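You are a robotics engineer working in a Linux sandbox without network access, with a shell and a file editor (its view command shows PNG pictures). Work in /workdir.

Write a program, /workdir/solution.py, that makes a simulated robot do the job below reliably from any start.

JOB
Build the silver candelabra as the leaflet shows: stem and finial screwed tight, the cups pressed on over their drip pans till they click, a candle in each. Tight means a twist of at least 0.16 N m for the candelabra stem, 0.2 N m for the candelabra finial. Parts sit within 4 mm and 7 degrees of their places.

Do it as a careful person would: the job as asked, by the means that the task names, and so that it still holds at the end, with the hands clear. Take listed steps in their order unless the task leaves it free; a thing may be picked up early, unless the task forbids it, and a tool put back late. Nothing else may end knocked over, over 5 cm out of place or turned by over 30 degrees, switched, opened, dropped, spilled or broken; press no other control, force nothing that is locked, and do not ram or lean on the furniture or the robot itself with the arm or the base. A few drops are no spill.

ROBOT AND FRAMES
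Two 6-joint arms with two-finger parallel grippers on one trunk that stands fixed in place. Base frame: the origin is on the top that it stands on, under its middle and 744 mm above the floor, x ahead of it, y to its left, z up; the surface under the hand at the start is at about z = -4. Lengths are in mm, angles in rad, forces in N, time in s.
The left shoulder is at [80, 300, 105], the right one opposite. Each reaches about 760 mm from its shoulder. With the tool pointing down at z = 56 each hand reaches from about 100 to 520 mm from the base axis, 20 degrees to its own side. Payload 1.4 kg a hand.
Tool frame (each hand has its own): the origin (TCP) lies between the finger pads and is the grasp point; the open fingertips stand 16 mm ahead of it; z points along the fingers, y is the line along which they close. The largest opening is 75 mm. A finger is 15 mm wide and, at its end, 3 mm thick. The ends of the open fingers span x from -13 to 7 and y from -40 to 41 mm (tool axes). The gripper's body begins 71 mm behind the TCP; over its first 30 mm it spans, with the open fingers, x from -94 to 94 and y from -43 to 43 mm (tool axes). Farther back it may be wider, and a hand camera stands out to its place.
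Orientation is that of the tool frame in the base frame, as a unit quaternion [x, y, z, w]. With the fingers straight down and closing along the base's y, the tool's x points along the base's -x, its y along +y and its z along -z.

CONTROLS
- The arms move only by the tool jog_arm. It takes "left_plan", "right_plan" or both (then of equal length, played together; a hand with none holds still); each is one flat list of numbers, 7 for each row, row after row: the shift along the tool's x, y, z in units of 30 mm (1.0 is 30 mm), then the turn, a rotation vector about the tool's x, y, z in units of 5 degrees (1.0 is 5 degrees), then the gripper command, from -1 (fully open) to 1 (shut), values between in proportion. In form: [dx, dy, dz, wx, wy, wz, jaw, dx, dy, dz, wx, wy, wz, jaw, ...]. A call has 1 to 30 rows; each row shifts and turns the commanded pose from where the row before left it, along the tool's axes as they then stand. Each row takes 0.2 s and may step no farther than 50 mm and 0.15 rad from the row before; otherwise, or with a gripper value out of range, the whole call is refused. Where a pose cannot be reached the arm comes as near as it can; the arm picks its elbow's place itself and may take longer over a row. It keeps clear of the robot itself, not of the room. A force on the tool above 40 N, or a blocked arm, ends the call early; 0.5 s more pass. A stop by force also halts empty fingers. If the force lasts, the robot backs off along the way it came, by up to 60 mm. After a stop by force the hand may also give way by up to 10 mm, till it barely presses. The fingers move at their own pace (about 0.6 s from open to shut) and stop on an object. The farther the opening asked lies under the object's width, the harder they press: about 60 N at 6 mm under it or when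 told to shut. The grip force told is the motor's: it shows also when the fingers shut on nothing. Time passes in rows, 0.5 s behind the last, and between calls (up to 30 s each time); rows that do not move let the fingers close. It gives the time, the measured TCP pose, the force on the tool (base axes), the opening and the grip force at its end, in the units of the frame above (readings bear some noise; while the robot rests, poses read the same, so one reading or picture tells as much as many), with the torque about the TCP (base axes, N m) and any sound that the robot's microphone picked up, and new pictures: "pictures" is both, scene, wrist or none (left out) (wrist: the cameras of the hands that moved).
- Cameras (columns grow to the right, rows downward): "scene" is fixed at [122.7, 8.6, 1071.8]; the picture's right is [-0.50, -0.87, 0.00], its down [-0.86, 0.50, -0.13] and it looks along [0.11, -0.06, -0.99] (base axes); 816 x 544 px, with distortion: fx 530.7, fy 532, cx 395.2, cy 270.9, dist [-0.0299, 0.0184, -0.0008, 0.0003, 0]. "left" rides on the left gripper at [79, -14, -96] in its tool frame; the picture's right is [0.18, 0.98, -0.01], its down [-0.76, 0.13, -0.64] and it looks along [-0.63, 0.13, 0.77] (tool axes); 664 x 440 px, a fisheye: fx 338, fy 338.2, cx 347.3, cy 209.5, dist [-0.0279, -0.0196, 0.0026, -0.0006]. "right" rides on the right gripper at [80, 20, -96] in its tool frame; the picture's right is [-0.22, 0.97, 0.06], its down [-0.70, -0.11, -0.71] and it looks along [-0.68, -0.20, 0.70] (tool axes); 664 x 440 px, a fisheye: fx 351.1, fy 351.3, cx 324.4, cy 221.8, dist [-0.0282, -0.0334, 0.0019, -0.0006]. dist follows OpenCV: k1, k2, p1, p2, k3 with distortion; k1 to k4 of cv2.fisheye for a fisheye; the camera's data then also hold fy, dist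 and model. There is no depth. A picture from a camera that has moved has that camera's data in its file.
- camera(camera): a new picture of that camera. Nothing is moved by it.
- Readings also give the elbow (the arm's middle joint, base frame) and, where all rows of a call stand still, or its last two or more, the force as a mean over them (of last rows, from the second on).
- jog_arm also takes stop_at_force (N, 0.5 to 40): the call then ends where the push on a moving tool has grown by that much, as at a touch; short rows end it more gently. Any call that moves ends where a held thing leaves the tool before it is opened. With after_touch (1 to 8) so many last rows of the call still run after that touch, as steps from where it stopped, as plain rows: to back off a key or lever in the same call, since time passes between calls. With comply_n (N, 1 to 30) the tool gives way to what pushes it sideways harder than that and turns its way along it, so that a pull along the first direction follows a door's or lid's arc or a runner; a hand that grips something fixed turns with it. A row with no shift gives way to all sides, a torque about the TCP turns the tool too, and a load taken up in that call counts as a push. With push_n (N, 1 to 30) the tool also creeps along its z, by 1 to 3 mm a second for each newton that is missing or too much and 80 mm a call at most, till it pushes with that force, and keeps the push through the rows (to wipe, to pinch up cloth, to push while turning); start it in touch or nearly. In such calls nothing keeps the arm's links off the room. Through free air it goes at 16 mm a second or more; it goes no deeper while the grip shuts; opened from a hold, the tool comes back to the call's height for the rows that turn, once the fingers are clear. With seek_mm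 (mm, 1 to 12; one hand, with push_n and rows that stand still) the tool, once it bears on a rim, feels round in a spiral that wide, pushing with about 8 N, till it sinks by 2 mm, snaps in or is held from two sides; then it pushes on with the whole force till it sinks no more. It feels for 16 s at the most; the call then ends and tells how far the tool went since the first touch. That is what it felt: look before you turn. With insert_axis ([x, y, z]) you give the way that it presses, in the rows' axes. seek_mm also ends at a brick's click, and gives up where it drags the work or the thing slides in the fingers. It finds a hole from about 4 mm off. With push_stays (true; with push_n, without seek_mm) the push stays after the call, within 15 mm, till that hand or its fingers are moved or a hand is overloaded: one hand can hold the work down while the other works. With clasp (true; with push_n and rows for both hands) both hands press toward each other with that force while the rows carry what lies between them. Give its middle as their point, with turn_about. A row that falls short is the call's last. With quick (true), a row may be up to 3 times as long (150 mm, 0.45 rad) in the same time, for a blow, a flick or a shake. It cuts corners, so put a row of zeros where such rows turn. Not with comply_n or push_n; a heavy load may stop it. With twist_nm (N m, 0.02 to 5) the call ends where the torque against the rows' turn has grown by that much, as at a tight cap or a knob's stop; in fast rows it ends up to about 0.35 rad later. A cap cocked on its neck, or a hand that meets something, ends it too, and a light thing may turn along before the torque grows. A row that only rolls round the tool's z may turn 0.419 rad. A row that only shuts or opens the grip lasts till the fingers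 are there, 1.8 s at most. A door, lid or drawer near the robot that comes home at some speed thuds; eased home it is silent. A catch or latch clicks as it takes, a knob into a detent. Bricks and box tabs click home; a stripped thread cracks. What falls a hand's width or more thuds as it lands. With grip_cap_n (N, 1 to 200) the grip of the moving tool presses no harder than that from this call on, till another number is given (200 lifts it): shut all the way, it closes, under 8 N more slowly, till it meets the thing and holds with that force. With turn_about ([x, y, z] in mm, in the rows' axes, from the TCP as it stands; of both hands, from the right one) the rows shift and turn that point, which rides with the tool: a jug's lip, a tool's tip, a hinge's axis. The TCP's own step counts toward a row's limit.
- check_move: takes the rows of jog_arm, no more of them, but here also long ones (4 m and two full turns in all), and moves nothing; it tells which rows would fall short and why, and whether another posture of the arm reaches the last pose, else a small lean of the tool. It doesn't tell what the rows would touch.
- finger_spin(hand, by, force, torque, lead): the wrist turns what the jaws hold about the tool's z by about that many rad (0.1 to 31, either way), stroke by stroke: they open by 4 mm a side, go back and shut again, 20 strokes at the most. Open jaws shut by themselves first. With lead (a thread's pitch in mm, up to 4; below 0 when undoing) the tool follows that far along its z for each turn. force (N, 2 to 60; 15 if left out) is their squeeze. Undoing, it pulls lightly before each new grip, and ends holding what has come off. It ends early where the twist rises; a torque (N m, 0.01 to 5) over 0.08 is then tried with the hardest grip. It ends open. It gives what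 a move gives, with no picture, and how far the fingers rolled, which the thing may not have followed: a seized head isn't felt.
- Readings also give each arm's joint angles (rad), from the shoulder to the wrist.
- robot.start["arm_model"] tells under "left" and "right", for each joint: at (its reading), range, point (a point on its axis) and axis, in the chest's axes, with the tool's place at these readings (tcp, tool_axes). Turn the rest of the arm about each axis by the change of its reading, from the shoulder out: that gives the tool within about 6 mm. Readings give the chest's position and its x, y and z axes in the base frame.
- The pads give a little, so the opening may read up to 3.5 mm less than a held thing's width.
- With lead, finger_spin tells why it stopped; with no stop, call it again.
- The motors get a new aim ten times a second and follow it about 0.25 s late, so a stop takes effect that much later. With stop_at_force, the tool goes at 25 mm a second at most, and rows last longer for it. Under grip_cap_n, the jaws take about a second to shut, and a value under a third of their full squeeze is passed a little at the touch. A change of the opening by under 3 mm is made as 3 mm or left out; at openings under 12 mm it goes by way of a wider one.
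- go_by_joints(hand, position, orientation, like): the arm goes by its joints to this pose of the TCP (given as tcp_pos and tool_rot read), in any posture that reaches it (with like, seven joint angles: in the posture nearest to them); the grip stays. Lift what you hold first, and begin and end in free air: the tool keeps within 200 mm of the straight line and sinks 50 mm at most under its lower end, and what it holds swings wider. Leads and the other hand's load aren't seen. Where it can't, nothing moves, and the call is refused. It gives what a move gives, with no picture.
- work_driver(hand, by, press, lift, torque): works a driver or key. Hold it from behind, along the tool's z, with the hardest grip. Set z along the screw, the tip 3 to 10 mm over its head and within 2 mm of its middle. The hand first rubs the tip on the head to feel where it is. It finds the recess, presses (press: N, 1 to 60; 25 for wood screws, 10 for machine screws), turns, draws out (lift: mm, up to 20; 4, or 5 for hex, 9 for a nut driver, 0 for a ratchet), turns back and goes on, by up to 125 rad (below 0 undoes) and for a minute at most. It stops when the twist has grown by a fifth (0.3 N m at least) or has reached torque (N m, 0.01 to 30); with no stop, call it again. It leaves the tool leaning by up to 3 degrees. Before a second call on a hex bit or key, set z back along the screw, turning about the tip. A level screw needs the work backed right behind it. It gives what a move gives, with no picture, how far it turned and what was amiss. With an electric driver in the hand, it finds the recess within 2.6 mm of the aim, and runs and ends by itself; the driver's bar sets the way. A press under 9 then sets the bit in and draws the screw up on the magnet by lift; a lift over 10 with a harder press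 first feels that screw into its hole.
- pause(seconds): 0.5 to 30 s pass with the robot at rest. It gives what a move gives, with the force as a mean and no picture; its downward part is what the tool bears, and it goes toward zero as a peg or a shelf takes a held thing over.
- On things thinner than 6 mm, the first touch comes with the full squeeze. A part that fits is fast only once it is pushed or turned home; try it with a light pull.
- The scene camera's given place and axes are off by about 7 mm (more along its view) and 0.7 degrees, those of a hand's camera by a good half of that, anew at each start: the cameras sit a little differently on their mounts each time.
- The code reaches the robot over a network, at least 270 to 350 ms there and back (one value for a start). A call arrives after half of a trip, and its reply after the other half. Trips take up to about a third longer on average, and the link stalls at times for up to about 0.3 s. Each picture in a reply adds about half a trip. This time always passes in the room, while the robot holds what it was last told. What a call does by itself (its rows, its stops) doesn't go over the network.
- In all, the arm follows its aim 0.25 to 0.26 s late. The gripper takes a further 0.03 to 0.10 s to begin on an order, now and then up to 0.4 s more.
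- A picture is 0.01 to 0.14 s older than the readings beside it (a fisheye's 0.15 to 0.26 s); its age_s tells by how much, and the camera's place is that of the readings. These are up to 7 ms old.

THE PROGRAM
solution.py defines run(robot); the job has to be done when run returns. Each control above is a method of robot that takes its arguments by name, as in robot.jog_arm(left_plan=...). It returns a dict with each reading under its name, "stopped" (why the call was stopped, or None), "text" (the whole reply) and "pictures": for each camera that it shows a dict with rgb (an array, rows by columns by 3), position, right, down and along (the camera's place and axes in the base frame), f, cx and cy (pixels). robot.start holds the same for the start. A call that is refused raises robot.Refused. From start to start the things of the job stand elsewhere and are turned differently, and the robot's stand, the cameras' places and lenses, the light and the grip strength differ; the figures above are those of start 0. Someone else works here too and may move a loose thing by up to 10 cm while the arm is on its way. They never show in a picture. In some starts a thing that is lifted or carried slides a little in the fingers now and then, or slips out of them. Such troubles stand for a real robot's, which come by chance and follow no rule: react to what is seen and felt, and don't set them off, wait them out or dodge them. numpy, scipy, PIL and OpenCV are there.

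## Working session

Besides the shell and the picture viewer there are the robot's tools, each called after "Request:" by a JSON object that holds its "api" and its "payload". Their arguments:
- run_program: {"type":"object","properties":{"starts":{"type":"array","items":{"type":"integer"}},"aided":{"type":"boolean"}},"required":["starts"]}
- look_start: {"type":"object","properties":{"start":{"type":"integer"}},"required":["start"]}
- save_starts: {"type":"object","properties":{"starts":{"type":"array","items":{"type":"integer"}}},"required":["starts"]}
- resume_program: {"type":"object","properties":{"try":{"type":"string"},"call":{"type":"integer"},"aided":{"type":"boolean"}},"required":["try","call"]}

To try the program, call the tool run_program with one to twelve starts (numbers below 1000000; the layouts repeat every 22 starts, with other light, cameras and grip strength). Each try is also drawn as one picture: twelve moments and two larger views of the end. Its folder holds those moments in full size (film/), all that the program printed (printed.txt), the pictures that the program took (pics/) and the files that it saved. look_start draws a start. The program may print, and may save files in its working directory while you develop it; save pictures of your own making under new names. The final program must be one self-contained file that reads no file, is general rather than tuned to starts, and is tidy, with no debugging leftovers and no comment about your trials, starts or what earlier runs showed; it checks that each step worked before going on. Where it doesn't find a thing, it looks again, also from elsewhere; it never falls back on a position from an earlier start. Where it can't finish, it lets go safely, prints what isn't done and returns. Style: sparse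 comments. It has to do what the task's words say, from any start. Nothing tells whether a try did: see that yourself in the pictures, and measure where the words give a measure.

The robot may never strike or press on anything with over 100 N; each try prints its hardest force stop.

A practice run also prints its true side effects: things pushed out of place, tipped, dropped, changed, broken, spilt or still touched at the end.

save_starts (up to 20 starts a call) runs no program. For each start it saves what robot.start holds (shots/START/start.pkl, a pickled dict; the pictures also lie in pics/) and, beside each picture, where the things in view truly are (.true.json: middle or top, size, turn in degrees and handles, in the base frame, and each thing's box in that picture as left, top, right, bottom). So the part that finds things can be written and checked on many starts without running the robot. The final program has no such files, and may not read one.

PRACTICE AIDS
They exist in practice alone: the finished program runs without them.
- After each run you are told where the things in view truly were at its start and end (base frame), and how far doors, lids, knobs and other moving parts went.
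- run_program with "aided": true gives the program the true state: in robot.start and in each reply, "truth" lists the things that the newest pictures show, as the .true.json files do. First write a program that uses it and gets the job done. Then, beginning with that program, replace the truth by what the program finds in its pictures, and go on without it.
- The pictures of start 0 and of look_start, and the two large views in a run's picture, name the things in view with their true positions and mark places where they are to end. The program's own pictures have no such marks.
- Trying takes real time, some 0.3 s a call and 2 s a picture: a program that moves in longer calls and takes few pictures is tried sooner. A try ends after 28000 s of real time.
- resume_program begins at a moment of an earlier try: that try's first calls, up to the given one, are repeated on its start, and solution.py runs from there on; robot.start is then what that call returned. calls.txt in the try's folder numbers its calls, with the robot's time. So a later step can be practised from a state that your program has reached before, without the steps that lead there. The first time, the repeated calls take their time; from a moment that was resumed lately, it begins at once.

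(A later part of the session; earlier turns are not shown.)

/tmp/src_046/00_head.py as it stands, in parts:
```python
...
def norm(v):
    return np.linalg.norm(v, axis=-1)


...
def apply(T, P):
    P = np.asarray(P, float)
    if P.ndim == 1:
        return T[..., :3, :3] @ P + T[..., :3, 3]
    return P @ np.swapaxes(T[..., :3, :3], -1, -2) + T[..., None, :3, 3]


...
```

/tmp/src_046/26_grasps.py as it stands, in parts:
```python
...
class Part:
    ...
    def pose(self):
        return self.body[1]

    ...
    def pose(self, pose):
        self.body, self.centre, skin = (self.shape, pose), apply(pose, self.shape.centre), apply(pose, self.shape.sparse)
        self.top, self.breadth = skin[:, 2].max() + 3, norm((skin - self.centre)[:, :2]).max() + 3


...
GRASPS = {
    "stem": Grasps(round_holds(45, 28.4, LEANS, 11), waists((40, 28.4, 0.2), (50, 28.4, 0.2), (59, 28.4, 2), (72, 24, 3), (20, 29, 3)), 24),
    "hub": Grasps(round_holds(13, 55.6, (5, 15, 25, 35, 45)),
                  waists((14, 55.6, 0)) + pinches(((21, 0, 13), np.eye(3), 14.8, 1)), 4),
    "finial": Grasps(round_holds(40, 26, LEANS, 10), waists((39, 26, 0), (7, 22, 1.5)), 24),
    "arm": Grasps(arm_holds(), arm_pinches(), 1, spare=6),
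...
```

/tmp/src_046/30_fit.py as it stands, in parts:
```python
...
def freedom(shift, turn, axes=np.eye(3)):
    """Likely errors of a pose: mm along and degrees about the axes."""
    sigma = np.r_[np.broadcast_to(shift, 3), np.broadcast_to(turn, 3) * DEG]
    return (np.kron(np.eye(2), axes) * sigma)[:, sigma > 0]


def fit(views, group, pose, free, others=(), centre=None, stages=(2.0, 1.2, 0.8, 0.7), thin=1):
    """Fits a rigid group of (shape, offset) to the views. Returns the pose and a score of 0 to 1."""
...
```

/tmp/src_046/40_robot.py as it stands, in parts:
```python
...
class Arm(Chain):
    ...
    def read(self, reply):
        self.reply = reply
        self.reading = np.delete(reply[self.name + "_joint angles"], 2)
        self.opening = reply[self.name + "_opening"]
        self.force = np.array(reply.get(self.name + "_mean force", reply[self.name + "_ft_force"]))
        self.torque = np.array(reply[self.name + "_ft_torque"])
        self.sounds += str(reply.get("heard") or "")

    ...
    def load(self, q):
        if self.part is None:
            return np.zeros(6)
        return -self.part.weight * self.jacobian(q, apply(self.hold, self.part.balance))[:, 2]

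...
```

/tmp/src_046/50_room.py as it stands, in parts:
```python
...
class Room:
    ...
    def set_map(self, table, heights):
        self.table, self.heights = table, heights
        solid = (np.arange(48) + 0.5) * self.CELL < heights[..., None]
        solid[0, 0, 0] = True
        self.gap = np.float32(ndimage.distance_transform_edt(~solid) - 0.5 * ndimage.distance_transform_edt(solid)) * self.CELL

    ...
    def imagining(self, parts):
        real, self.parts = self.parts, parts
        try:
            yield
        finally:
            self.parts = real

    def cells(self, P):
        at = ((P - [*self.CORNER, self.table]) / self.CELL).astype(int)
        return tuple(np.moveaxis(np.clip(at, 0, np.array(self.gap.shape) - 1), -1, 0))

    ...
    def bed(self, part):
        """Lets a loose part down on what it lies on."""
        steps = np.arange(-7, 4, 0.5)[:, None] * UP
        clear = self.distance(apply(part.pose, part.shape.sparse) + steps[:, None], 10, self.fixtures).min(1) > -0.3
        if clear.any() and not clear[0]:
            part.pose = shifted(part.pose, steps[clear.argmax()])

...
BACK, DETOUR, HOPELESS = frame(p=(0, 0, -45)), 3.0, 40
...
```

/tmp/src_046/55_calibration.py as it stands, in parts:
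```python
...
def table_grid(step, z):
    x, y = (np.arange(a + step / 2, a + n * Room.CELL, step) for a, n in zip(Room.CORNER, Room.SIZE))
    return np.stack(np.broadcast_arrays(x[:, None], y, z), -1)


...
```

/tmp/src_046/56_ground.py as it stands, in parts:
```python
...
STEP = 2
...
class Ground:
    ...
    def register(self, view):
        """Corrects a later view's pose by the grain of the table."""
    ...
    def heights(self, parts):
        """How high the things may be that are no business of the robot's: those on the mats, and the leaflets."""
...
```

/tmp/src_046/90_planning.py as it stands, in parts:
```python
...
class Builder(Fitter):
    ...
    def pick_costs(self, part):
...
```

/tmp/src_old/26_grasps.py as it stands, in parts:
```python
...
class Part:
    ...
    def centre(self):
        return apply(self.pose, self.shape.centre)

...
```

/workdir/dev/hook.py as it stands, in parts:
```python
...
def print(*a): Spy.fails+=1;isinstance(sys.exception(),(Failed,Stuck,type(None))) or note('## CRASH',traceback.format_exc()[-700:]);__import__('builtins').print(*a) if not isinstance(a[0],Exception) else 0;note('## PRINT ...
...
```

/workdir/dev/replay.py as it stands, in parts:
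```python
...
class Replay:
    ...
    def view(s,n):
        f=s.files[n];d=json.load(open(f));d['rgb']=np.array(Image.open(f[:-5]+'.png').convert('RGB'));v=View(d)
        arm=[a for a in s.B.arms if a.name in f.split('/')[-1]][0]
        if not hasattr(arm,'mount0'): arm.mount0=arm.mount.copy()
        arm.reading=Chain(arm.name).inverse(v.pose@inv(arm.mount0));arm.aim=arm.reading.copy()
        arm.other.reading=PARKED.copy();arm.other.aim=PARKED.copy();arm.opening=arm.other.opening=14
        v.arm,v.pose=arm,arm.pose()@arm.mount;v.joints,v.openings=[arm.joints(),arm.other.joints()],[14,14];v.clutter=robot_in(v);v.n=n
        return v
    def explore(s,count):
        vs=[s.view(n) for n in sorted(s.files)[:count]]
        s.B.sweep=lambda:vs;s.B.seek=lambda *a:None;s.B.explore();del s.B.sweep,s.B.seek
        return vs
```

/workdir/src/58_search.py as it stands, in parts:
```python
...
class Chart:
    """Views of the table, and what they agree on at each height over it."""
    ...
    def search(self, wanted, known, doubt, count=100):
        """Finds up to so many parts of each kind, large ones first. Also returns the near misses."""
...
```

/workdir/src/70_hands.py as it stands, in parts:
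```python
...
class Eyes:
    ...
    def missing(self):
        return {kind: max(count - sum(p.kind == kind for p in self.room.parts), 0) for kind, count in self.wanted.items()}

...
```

```bash
cd /workdir; export OMP_NUM_THREADS=1; cat > /tmp/r323.py <<'E'
exec(open('/workdir/dev/replay.py').read())
R=Replay(50,323);print(sorted(R.files)[:32])
R.explore(28);B=R.B;room=B.room
cup=max((p for p in room.parts if p.kind=='cup'),key=lambda p:p.centre[0]);print('start',cup.centre,cup.pose[:3,2],B.missing(),HOPELESS)
vs=[B.ground.register(R.view(n)) for n in (1212,1215,1218,1221)]
ch=Chart(B.ground,vs);away=norm(table_grid(STEP,0)[...,:2]-cup.centre[:2])
f,u=ch.search({'cup':1},room.fixtures,np.float32(away>130),14);new=f[0];room.bed(new);print('end',new.centre,new.pose[:3,2],new.merit)
v=R.view(1196);v.clutter=[];p,s=fit([v],*cup.body,freedom([3.5,3.5,1.2],[1.5,1.5,4]),[]);print('1196',s,apply(p,cup.shape.centre))
cand=[p for p in room.parts if p.kind=='candle']
for name,c in (('old',cup),('new',new)):
    for parts in (cand,[]):
        with room.imagining(parts+[c]):
            k=B.pick_costs(c);i=np.unravel_index(k.argmin(),k.shape);T=c.pose@GRASPS['cup'].poses[i[1:]]
            print(name,len(parts),k.min(),i,'z',T[:3,2],'y',T[:3,1],GRASPS['cup'].width[i[1]])
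i,j=room.cells(new.centre)[:2]
print(room.heights[i-10:i+10:2,j-6:j+14].astype(int))
h=room.heights;room.set_map(room.table,0*h)
with room.imagining([new]):
    k=B.pick_costs(new);i=np.unravel_index(k.argmin(),k.shape);T=new.pose@GRASPS['cup'].poses[i[1:]];print('no map',k.min(),T[:3,2],T[:3,1])
E
python3 /tmp/r323.py | sed 's/np.float[0-9]*//g; s/np.int64//g'
```

```text
[13, 18, 22, 26, 30, 35, 39, 43, 47, 52, 56, 60, 67, 72, 76, 79, 83, 88, 92, 95, 99, 104, 108, 111, 115, 120, 123, 127, 133, 138, 142, 148]
start [ 595.77 -444.65    7.57] [-0.74 -0.65  0.2 ] {'foot': 0, 'candle': 0, 'pan': 0, 'hub': 0, 'stem': 0, 'arm': 0, 'finial': 0, 'cup': 0} 40
end [ 620.23 -407.16    5.69] [-0.97  0.14  0.22] 1.5749294351839085
1196 0.43219447135925293 [ 591.53 -449.62   11.81]
old 4 1.4438540568189324 ((1), (96), (6)) z [ 0.42  0.36 -0.84] y [-0.66  0.75 -0.01] 27
old 0 0.8966523473046608 ((1), (96), (6)) z [ 0.42  0.36 -0.84] y [-0.66  0.75 -0.01] 27
new 4 inf ((0), (0), (0)) z [ 0.86 -0.47 -0.21] y [ 0.21 -0.05  0.98] 27
new 0 inf ((0), (0), (0)) z [ 0.86 -0.47 -0.21] y [ 0.21 -0.05  0.98] 27
[[  0   0   0   0   0   0   0   0   0   0   0   0   0   0   0   0   0   0   0   0]
 [  0   0   0   0   0   0   0   0   0   0  30  35  40  40  40  45  40   0   0   0]
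 [  0   0   0   0   0   0   0   0   0  50  70  75  80  80  80  85  80  50  30  35]
 [  0   0   0   0   0   0   0   0   0  90 110 115 120 120 120 125 120  90  70  75]
 [  0   0   0   0   0   0   0   0  40 130 150 155 160 160 160 165 160 130 110 115]
 [  0   0   0   0   0   0   0   0  80 170 190 195 200 200 200 205 200 170 150 155]
 [  0   0   0   0  25  20  20  45 120 210 230 235 240 240 240 245 240 210 190 195]
 [  0   0   0   0  55  50  60  85 160 250 270 270 270 270 270 270 270 250 230 235]
 [  0   0   0   0   0   0   0 125 200 270 270 270 270 270 270 270 270 270 270 270]
 [  0   0   0   0   0  25  40 165 240 270 270 270 270 270 270 270 270 270 270 270]]
no map 0.24619334316415228 [ 0.41 -0.04 -0.91] [0.15 0.99 0.02]
```

```bash
cd /workdir; export OMP_NUM_THREADS=1; sed -n 30,50p dev/hook.py | cut -c1-330; cat src/30_fit.py | sed -n 1,108p; grep -n "^BACK" src/*.py
```

```text
def print(*a): Spy.fails+=1;isinstance(sys.exception(),(Failed,Stuck,type(None))) or note('## CRASH',traceback.format_exc()[-700:]);__import__('builtins').print(*a) if not isinstance(a[0],Exception) else 0;note('## PRINT',*a,*([f.name for f in traceback.extract_tb(a[0].__traceback__) if len(f.name)>1] if isinstance(a[0],Exceptio
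NAME={'foot':'foot','stem':'a stem','hub':'hub','finial':'finial','arm':'a arm','pan':'drip pan','cup':' cup','candle':'red candle'}
def say(kind,near):
    T=[t for t in Spy.truth if NAME[kind] in t['name']]
    if T: t=min(T,key=lambda t:norm(t['centre']-near));note('   T',t['name'],t['centre'],'yaw',t['yaw'],'tilt',t['tilt'],'d',t['centre']-near)
def state(a,tag=''): note(a.name[0],tag,a.pose()[:3,3],'lag',(a.aim-a.reading)/DEG,'F',a.force,(a.torque*100).round().astype(int),'o',a.opening)
_fit=fit
def fit(views,group,pose,free,others=(),*a,**k):
    T,s=_fit(views,group,pose,free,others,*a,**k);by=sys._getframe(1).f_code.co_name
    if by not in('merit','fit_trays','evidence','attempt'):
        g=[(group,np.eye(4))] if isinstance(group,Shape) else group;nm=[n for n in SHAPES if SHAPES[n] is g[-1][0]][0] if isinstance(group,Shape) else 'host%d'%len(g)
        c=a[0] if a else apply(g[-1][1],g[-1][0].centre);note('  ',by,''.join(v.arm.name[0] for v in views),nm,'%.2f'%s,apply(T,c)-apply(pose,c),rotvec(T[:3,:3]@pose[:3,:3].T)/DEG)
        for v in views: cv2.imwrite('f%04d_%s_%s.jpg'%(v.n,by,nm),overlay(v,[(sh,T@o) for sh,o in g],others=others))
    return T,s
def wrapm(cls,name,before=None,after=None):
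    f=getattr(cls,name)
    def g(*a,**k):
        if before: before(*a,**k)
        r=f(*a,**k)
        if after: after(r,*a,**k)
        return r


# ---------------------------------------------------------------- fitting shapes to pictures

def edge_profiles(view, P, T, reach):
    """How much of an edge there is at each step across the projected model edges."""
    uv = view.project(P)
    tangent = view.project(P + 0.5 * T) - uv
    length = norm(tangent) * norm(P - view.eye) / (0.5 * view.f[0])
    n = unit(tangent)[:, ::-1] * [1, -1]
    t = np.arange(-reach, reach + 0.01, 0.5)
    at = (uv[:, None] + n[:, None] * t[:, None]).astype(np.float32)
    S = cv2.remap(view.tensor(), at[..., 0], at[..., 1], cv2.INTER_LINEAR)
    aligned = S[..., 1] * (n[:, :1] ** 2 - n[:, 1:] ** 2) + S[..., 2] * 2 * n[:, :1] * n[:, 1:]
    g = cv2.GaussianBlur(np.sqrt(np.maximum(S[..., 0] + aligned, 0) / 2), (5, 1), 1.0)
    before, after = np.roll(g, 1, 1), np.roll(g, -1, 1)
    peak = (g > before) & (g >= after)
    peak[:, :2] = peak[:, -2:] = False
    i, j = np.nonzero(peak)
    top, a, b = g[i, j], before[i, j], after[i, j]
    place = 2 * (j + (a - b) / (2 * (a + b - 2 * top)))
    strength = np.clip(aligned[i, j] / (S[i, j, 0] + 1e-9), 0, 1) ** 3 * top ** 1.5 / (top ** 1.5 + 1)
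    peaks = np.zeros((len(P), 2 * len(t) - 1), np.float32)
    peaks[i, np.round(place).astype(int)] = strength
    return peaks, n, length, S[:, len(t) // 2, 3] > 0.5


def spread(peaks, sigma):
    """Each peak widened to a bell of that many pixels."""
    out = peaks.copy()
    for k in range(1, min(int(10 * sigma) + 1, peaks.shape[1])):
        bell = peaks * np.float32(np.exp(-0.5 * (k / 4 / sigma) ** 2))
        np.maximum(out[:, k:], bell[:, :-k], out=out[:, k:])
        np.maximum(out[:, :-k], bell[:, k:], out=out[:, :-k])
    return out


def visible_edges(view, bodies, others=(), thin=1):
    """Edges of the (shape, pose) bodies that the view can see."""
    found = []
    for k, (shape, pose) in enumerate(bodies):
        P, T, w = shape.edges(apply(inv(pose), view.eye), thin)
        P, T = apply(pose, P), T @ pose[:3, :3].T
        for m, (other, where) in enumerate([*bodies, *others]):
            if m != k:
                back = inv(where)
                free = ~other.hides(apply(back, P), apply(back, view.eye), -0.35 if m < len(bodies) else 1.0)
                P, T, w = P[free], T[free], w[free]
        found.append((P, T, w))
    return [np.concatenate(a) for a in zip(*found)]


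def displaced(pose, d, centre):
    return shifted(turned(pose, rotation(d[3:]), centre), d[:3])


def freedom(shift, turn, axes=np.eye(3)):
    """Likely errors of a pose: mm along and degrees about the axes."""
    sigma = np.r_[np.broadcast_to(shift, 3), np.broadcast_to(turn, 3) * DEG]
    return (np.kron(np.eye(2), axes) * sigma)[:, sigma > 0]


def fit(views, group, pose, free, others=(), centre=None, stages=(2.0, 1.2, 0.8, 0.7), thin=1):
    """Fits a rigid group of (shape, offset) to the views. Returns the pose and a score of 0 to 1."""
    if isinstance(group, Shape):
        group = [(group, np.eye(4))]
    if centre is None:
        centre = np.mean([apply(offset, shape.centre) for shape, offset in group], axis=0)
    rng, size = np.random.default_rng(0), free.shape[1]
    x, score = np.zeros(size), 0.0
    for stage, sigma in enumerate(stages):
        now = displaced(pose, free @ x, apply(pose, centre))
        reach, spacing = (24, 10, 6)[min(stage, 2)] if size else 4, thin * (2 if sigma > 1 else 1)
        tables, rates, weights = [], [], []
        for view in views:
            bodies = [(shape, now @ offset) for shape, offset in group]
            P, T, w = visible_edges(view, bodies, [*others, *view.clutter], spacing)
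            if not len(P):
                continue
            peaks, n, length, seen = edge_profiles(view, P, T, reach)
            grad = np.stack([((view.project(P + e / 2) - view.project(P - e / 2)) * n).sum(1) for e in np.eye(3)], 1)
            tables.append(peaks[seen])
            rates.append((np.c_[grad, np.cross(P - apply(now, centre), grad)] @ free)[seen])
            weights.append((w * np.minimum(length, 1))[seen])
        if sum(map(len, weights)) < 8:
            return pose, 0.0
        table, J, w = spread(np.vstack(tables), sigma), np.vstack(rates), np.concatenate(weights)
        w, J = np.float32(w / max(w.sum(), 60 / spacing)), np.float32(4 * J.T)
        starts = np.arange(len(w), dtype=np.int32) * table.shape[1]

        def support(steps):
            at = np.clip(steps.astype(np.float32) @ J + (4 * reach + 0.5), 0, 8 * reach).astype(np.int32)
            return table.ravel()[at + starts] @ w

        # An annealed swarm, whose steps move the edges by about the same amount in all directions.
        swarm = np.zeros((1, size))
        stiffness = (J * w) @ J.T / 16
        for pixels in np.geomspace(reach / 4, sigma / 10, 9) if size else ():
            shake = np.linalg.cholesky(np.linalg.inv(stiffness / pixels ** 2 + np.eye(size) * reach / 4 / pixels))
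            trial = swarm[rng.integers(len(swarm), size=500)] + rng.standard_normal((500, size)) @ shake.T
            trial = np.vstack([swarm, trial])
            swarm = trial[np.argsort(0.003 * ((trial + x) ** 2).sum(1) - support(trial))[:25]]
        x, score = x + swarm[0], float(support(swarm[:1])[0])
    return displaced(pose, free @ x, apply(pose, centre)), score


def evidence(views, group, pose, others=()):
    return fit(views, group, pose, np.zeros((6, 0)), others, stages=(0.8,))[1]
src/50_room.py:209:BACK, DETOUR, HOPELESS = frame(p=(0, 0, -45)), 3.0, 40
```

```bash
cd /workdir; export OMP_NUM_THREADS=1; cat > /tmp/cups.py <<'E'
import re,glob,numpy as np,pickle
np.set_printoptions(precision=1,suppress=True,linewidth=170)
v=lambda s:np.array(s.split(),float)
rows=[]
for f in sorted(glob.glob('/workdir/runs/04[024]_start*/log.txt')+glob.glob('/workdir/runs/03[89]_start*/log.txt')):
    L=open(f).read().split('\n')
    for i,l in enumerate(L):
        m=re.search(r'# carry cup \[(.*?)\] (\w) (\d+) .*lean (\d+)',l)
        if not m: continue
        th=ho=None;gone=False;w=None
        for x in L[i+1:i+25]:
            if '# carry' in x: break
            a=re.search(r'^(\d+).*take_hold \w cup ([\d.]+) \[(.*?)\] \[(.*?)\]',x)
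            if a and th is None: th=a
            b=re.search(r' hold \w cup ([\d.]+) \[(.*?)\] \[(.*?)\]',x)
            if b and ho is None: ho=b
            if 'picked' in x: w=x.split()[-1];break
            if 'PRINT' in x: gone=x.split('PRINT')[1][:18];break
        if not th: continue
        d=pickle.load(open(f.replace('log.txt','v%04d.pkl'%int(th[1])),'rb'));T=d['tool'];eye=(T@d['mount'])[:3,3];c=v(m[1]);u=(c-eye)/np.linalg.norm(c-eye)
        P=min((p[1] for p in d['parts'] if p[0]=='cup'),key=lambda p:np.linalg.norm(p[:3,3]-c))
        rows.append((f.split('/')[3],int(th[1]),int(m[3]),float(th[2]),v(th[3])@u,abs(P[:3,2]@u),v(ho[2]) if ho else None,w,gone))
print(len(rows))
for r in rows:
    if r[-1] or abs(r[4])>3.2 or (r[6] is not None and abs(r[6][2])>4): print(r[0],r[1],'g',r[2],'sc',r[3],'depth %.1f endon %.2f'%r[4:6],*r[6:])
ok=[r for r in rows if r[6] is not None];D=np.array([r[4] for r in ok]);Z=np.array([r[6][2] for r in ok]);E=np.array([r[5] for r in ok])
for n,s in (('all',E>-1),('endon',E>.85),('side',E<=.85)): print(n,s.sum(),'depth %.1f+-%.1f hold z %.1f+-%.1f corr %.2f'%(D[s].mean(),D[s].std(),Z[s].mean(),Z[s].std(),np.corrcoef(D[s],Z[s])[0,1]))
import collections;print(collections.Counter((r[2] if r[2]<20 else 'pinch%d'%((r[2]-20)%3),bool(r[-1])) for r in rows))
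E
python3 /tmp/cups.py
```

```text
204
040_start158 764 g 7 sc 0.39 depth -5.8 endon 0.90 [-0.3  1.6 -0.8] 26.5 False
040_start158 819 g 109 sc 0.37 depth -3.8 endon 0.62 [-0.2  0.8  0.4] 26.2 False
040_start163 1076 g 45 sc 0.26 depth -4.4 endon 0.69 [-1.   1.   0.1] 25.5 False
040_start165 1032 g 54 sc 0.37 depth -3.8 endon 0.24 [-0.7  0.1  2.3] 24.8 False
040_start166 822 g 43 sc 0.37 depth -5.2 endon 0.81 [0.4 1.1 0. ] 26.3 False
040_start166 885 g 100 sc 0.38 depth -5.8 endon 0.91 [-0.1  1.9 -0.3] 26.6 False
040_start166 949 g 105 sc 0.4 depth -4.3 endon 0.74 [-3.4  1.1 -2. ] 25.9 False
040_start175 879 g 9 sc 0.38 depth -4.2 endon 0.88 [-0.7  1.3  1. ] 24.8 False
040_start175 932 g 105 sc 0.41 depth -3.3 endon 0.74 [ 1.3  1.5 -0.2] 25.1 False
040_start175 950 g 4 sc 0.33 depth -0.9 endon 0.40 [-6.1  1.5  5.1] 25.7 False
042_start125 949 g 7 sc 0.32 depth -5.7 endon 0.93 [-0.5  2.   1. ] 26.6 False
042_start125 967 g 4 sc 0.24 depth -0.2 endon 0.38 [-3.4  0.2  6.6] 25.3 False
042_start125 1003 g 7 sc 0.33 depth -5.9 endon 0.93 [ 2.   1.9 -0.2] 24.6 False
042_start125 1060 g 97 sc 0.39 depth -7.4 endon 0.96 [0.  2.1 1. ] 26.6 False
042_start125 1124 g 105 sc 0.29 depth -4.2 endon 0.75 [-0.2  1.  -0.2] 26.2 False
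042_start169 903 g 5 sc 0.48 depth -9.7 endon 0.99 [-1.7  0.9  2.4] 24.8 False
042_start169 962 g 105 sc 0.31 depth -3.7 endon 0.75 [ 0.6  0.9 -0.9] 26.4 False
042_start169 1020 g 97 sc 0.46 depth -6.7 endon 0.96 [-2.1  0.4  2.5] 26.4 False
042_start178 869 g 5 sc 0.43 depth -9.7 endon 0.98 [1.4 1.5 2.5] 24.6 False
042_start178 922 g 109 sc 0.39 depth -4.6 endon 0.63 [0.2 1.3 0.7] 24.8 False
042_start184 106 g 9 sc 0.32 depth -6.4 endon 0.87 [-0.7  1.1 -0.2] 26.4 False
042_start184 906 g 94 sc 0.35 depth -9.2 endon 0.98 [-1.8  1.9  0.6] 26.4 False
042_start184 924 g 2 sc 0.22 depth -4.5 endon 0.56 [-1.5  0.1  3.8] 25.9 False
042_start186 911 g 94 sc 0.56 depth -7.8 endon 0.99 [0.2 1.5 2.2] 26.3 False
042_start189 106 g 7 sc 0.38 depth -5.3 endon 0.91 [0.1 0.8 1.7] 25.5 False
042_start189 804 g 106 sc 0.36 depth -4.3 endon 0.73 [ 1.7  0.3 -0.4] 25.1 False
042_start192 795 g 7 sc 0.37 depth -6.2 endon 0.92 [-0.3  1.2  0.3] 25.5 False
042_start193 952 g 11 sc 0.33 depth -3.5 endon 0.84 [ 0.2  1.8 -1.3] 26.2 False
042_start194 862 g 16 sc 0.05 depth -0.8 endon 0.27 None None  the cup is gone b
044_start296 786 g 10 sc 0.41 depth -2.5 endon 0.09 None None  the right arm sto
044_start296 856 g 94 sc 0.41 depth -7.8 endon 0.99 [0. 0. 0.] 26.1 False
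044_start296 876 g 2 sc 0.36 depth -4.4 endon 0.54 [-1.3  0.6  2.3] 26.4 False
044_start296 916 g 49 sc 0.26 depth -3.5 endon 0.56 [-0.7  0.6 -0.1] 26.4 False
044_start297 894 g 114 sc 0.34 depth -0.3 endon 0.39 None None  the cup is gone b
044_start298 949 g 100 sc 0.37 depth -5.7 endon 0.90 [-1.2  1.1 -0.5] 26.2 False
044_start299 106 g 7 sc 0.41 depth -6.7 endon 0.92 [-0.5  1.4  0.5] 26.3 False
044_start299 826 g 106 sc 0.36 depth -3.4 endon 0.76 [ 0.4  1.  -0.1] 24.8 False
044_start299 843 g 106 sc 0.41 depth -4.4 endon 0.76 [ 1.8  1.1 -0. ] 24.5 False
044_start300 891 g 13 sc 0.34 depth -4.9 endon 0.80 [-0.5  1.   1. ] 25.4 False
044_start301 1305 g 7 sc 0.32 depth -8.6 endon 0.92 [-0.5  2.   2.1] 24.8 False
044_start301 1360 g 97 sc 0.39 depth -6.6 endon 0.96 [-2.4  0.9  0. ] 26.3 False
044_start302 911 g 49 sc 0.44 depth -0.8 endon 0.60 None None  the cup is gone b
044_start303 814 g 13 sc 0.37 depth -3.5 endon 0.81 [0.1 1.1 0.1] 26.5 False
044_start303 877 g 7 sc 0.39 depth -3.3 endon 0.91 [ 1.4  1.6 -1.9] 26.3 False
044_start303 933 g 94 sc 0.51 depth -10.4 endon 0.99 [1.  1.8 2. ] 24.5 False
044_start304 944 g 109 sc 0.32 depth -3.2 endon 0.64 [ 0.3  1.  -2.1] 26.6 False
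044_start304 967 g 16 sc 0.0 depth 0.0 endon 0.28 None None  the cup is gone b
044_start304 984 g 16 sc 0.0 depth 0.0 endon 0.28 None None  the cup is gone b
044_start304 1001 g 16 sc 0.0 depth 0.0 endon 0.27 None None  the cup is gone b
044_start305 770 g 7 sc 0.38 depth -4.2 endon 0.90 [-1.3  2.2  0. ] 26.4 False
044_start305 946 g 13 sc 0.35 depth 1.4 endon 0.79 [  1.8   2.2 -12.6] 25.6 False
044_start307 730 g 5 sc 0.43 depth -7.1 endon 0.98 [-2.3  0.1 -0.1] 26.3 False
044_start307 792 g 45 sc 0.36 depth -3.4 endon 0.70 [ 0.5  1.3 -0.6] 25.2 False
044_start307 810 g 6 sc 0.28 depth -2.9 endon 0.18 [ 5.   1.9 -5.5] 24.8 False
044_start307 863 g 105 sc 0.4 depth -4.7 endon 0.75 [ 2.   1.2 -0.5] 24.4 False
044_start307 942 g 7 sc 0.38 depth -5.9 endon 0.91 [ 4.4  1.3 -5.3] 26.6 False
all 197 depth -1.8+-2.4 hold z -0.3+-1.8 corr -0.30
endon 26 depth -6.4+-2.1 hold z 0.2+-1.8 corr -0.62
side 171 depth -1.1+-1.5 hold z -0.4+-1.8 corr -0.24
Counter({(6, False): 48, ('pinch2', False): 44, ('pinch1', False): 20, (4, False): 19, (12, False): 12, (7, False): 10, (10, False): 9, (2, False): 8, (16, False): 6, (8, False): 5, (16, True): 4, (13, False): 4, (9, False): 3, (5, False): 3, (14, False): 3, ('pinch0', False): 1, (18, False): 1, (11, False): 1, (10, True): 1, ('pinch1', True): 1, ('pinch2', True): 1})
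```

```bash
cd /workdir; cmp solution.py dev/final_049.py && echo "solution.py == final_049"; wc -l solution.py; python3 -m py_compile solution.py && echo compiles; grep -nE "open\(|np\.load|imread|pickle|imwrite|truth" solution.py | head; grep -c "#" solution.py; ls -t | head -20
```

```text
solution.py == final_049
2940 solution.py
compiles
22
__pycache__
shots
runs
dev
solution.py
src
tools_truth.py
pics
start0
```

```bash
cd /workdir; ls -t runs | head -5; for d in $(ls -dt runs/*/ | head -2); do echo "== $d"; ls $d | head -30; done; for f in $(find runs -name printed.txt -printf '%T@ %p\n' | sort -n | tail -22 | cut -d' ' -f2); do echo "--- $f"; tail -n 6 $f; done
```

```text
050_start317
050_start323
050_start325
050_start326
050_start320
== runs/050_start317/
calls.txt
film
film.png
pics
printed.txt
solution.py
== runs/050_start323/
calls.txt
film
film.png
pics
printed.txt
solution.py
--- runs/049_start288/printed.txt
The candelabra is built.
--- runs/049_start285/printed.txt
the stem is gone
The candelabra is built.
--- runs/049_start292/printed.txt
the stem is gone
The candelabra is built.
--- runs/049_start290/printed.txt
The candelabra is built.
--- runs/049_start293/printed.txt
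The candelabra is built.
--- runs/049_start286/printed.txt
the arm is gone
the pan sits badly in the fingers
the right arm stopped: stopped in row 2 (right hand): the held thing left the tool; the commanded pose is now the measured one
The candelabra is built.
--- runs/049_start291/printed.txt
the arm sits badly in the fingers
The candelabra is built.
--- runs/049_start289/printed.txt
the stem is gone
the arm is gone
the arm is gone
the goal is out of reach
the cup is gone
The candelabra is built.
--- runs/049_start284/printed.txt
the arm is gone
the cup is gone
the candle sits badly in the fingers
the candle does not sit right
the candle is gone
The candelabra is built.
--- runs/049_start287/printed.txt
the arm is gone
the next arm is not to be found
the next arm is not to be found
the next arm is not to be found
the next arm is not to be found
Not done: 1 candle, 1 pan, 1 arm, 1 cup.
--- runs/050_start321/printed.txt
The candelabra is built.
--- runs/050_start316/printed.txt
The candelabra is built.
--- runs/050_start322/printed.txt
the arm is gone
The candelabra is built.
--- runs/050_start324/printed.txt
The candelabra is built.
--- runs/050_start327/printed.txt
The candelabra is built.
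--- runs/050_start319/printed.txt
the hub is gone
The candelabra is built.
--- runs/050_start318/printed.txt
The candelabra is built.
--- runs/050_start320/printed.txt
the stem is gone
the cup is gone
The candelabra is built.
--- runs/050_start326/printed.txt
the arm is gone
the cup is gone
the cup is gone
The candelabra is built.
--- runs/050_start325/printed.txt
the arm sits badly in the fingers
the arm sits badly in the fingers
the pan does not sit right
The candelabra is built.
--- runs/050_start323/printed.txt
the left arm stopped: row 1 (row 1: the arm would meet the other arm; short by 15.0 mm and 0.07 rad)
the cup is gone
Stopped, as no hand can move the cup.
Not done: 4 candle, 1 cup.
--- runs/050_start317/printed.txt
the right arm stopped: row 1 (row 1: the arm would meet the robot's body; short by 5.0 mm and 0.017 rad)
The candelabra is built.
```

```bash
cd /workdir; grep -n "#" solution.py; sed -n 1,30p solution.py; tail -n 60 solution.py
```

```text
40:# ---------------------------------------------------------------- geometry
116:# ---------------------------------------------------------------- kinematics
187:# ---------------------------------------------------------------- shapes
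222:# A solid is (distance function, rings, creases). A ring is centre, axis, radius and
223:# slope of a round surface; a crease is point, tangent and the two faces' normals.
403:# ---------------------------------------------------------------- ways to take hold
487:# ---------------------------------------------------------------- pictures
600:# ---------------------------------------------------------------- fitting shapes to pictures
692:        # An annealed swarm, whose steps move the edges by about the same amount in all directions.
708:# ---------------------------------------------------------------- moving a soft arm
894:# ---------------------------------------------------------------- keeping clear
1098:# ---------------------------------------------------------------- choosing holds
1180:# ---------------------------------------------------------------- calibration on the grain of the table
1289:# ---------------------------------------------------------------- telling things from the ground
1395:        # Only the grain of the table itself agrees between the views.
1492:# ---------------------------------------------------------------- finding the parts
1699:# ---------------------------------------------------------------- looking round
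1854:# ---------------------------------------------------------------- handling parts
2104:# ---------------------------------------------------------------- putting parts together
2106:# For each kind: where it sits on its host, how deep it goes in, how far above its place
2107:# it comes to rest by itself, the height of its lower end, and whether that end is a peg.
2520:# ---------------------------------------------------------------- planning
"""Builds the candelabra: stem, hub, finial, arms, drip pans, cups, candles."""
import contextlib
import copy
import functools
import itertools

import cv2
import numpy as np
from scipy import ndimage
from scipy.optimize import lsq_linear
from scipy.spatial import ConvexHull
from scipy.spatial.distance import cdist
from scipy.spatial.transform import Rotation

DEG = np.pi / 180
UP = np.array([0.0, 0.0, 1.0])
SIDE = {"left": -1.0, "right": 1.0}


class Failed(Exception):
    """A step did not work out."""


class Blocked(Failed):
    """An arm cannot go where it was to."""


class Lost(Failed):
    """A part is not where it was thought to be."""

        if not isinstance(trouble, Lost) or trouble.part.placed or trouble.where[2] > self.room.table + 70:
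            self.inspect()
        if any(self.missing().values()):
            self.find_again(trouble.where if isinstance(trouble, Lost) else self.built()[0].centre)

    def build(self):
        self.explore()
        if self.missing()["foot"]:
            raise Stuck("the foot is not to be found")
        trouble, failures, sought = None, 0, []
        for _ in range(150):
            try:
                if trouble:
                    self.recover(trouble)
                trouble, kind = None, self.next_kind()
                slack = self.slack(kind)
                if kind in ("stem", "hub"):
                    self.weigh_site()
                if slack:
                    (self.press_again if slack.kind == "cup" else self.screw)(slack)
                elif kind == "hub" and len(self.lane):
                    self.shift_foot()
                elif kind is None:
                    self.inspect()
                    if self.next_kind() is None:
                        return
                elif all(p.placed for p in self.room.parts if p.kind == kind):
                    sought.append(kind)
                    if sought.count(kind) > 3:
                        self.do_without(kind)
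                    raise Failed(f"the next {kind} is not to be found")
                elif not self.make_room(kind):
                    self.install(kind)
            except (Failed, ValueError, self.arms[0].robot.Refused) as error:
                print(error)
                trouble, failures = error, failures + 1
            if failures > 30:
                break
        raise Stuck("too much has gone wrong")

    def withdraw(self):
        for arm in self.arms:
                if arm.part is not None:
                    self.set_down(arm)
        for arm in self.arms * 2:
                self.park(arm)


def run(robot):
    builder = Builder(robot)
    try:
        builder.build()
    except Exception as error:
        print(f"Stopped, as {error}.")
    builder.withdraw()
    done = [p.kind for p in builder.built() if p.fast or p.kind not in ("stem", "finial", "cup")]
    left = [f"{count - done.count(kind)} {kind}" for kind, count in NEEDED.items() if done.count(kind) < count]
    print(f"Not done: {', '.join(left)}." if left else "The candelabra is built.")
```

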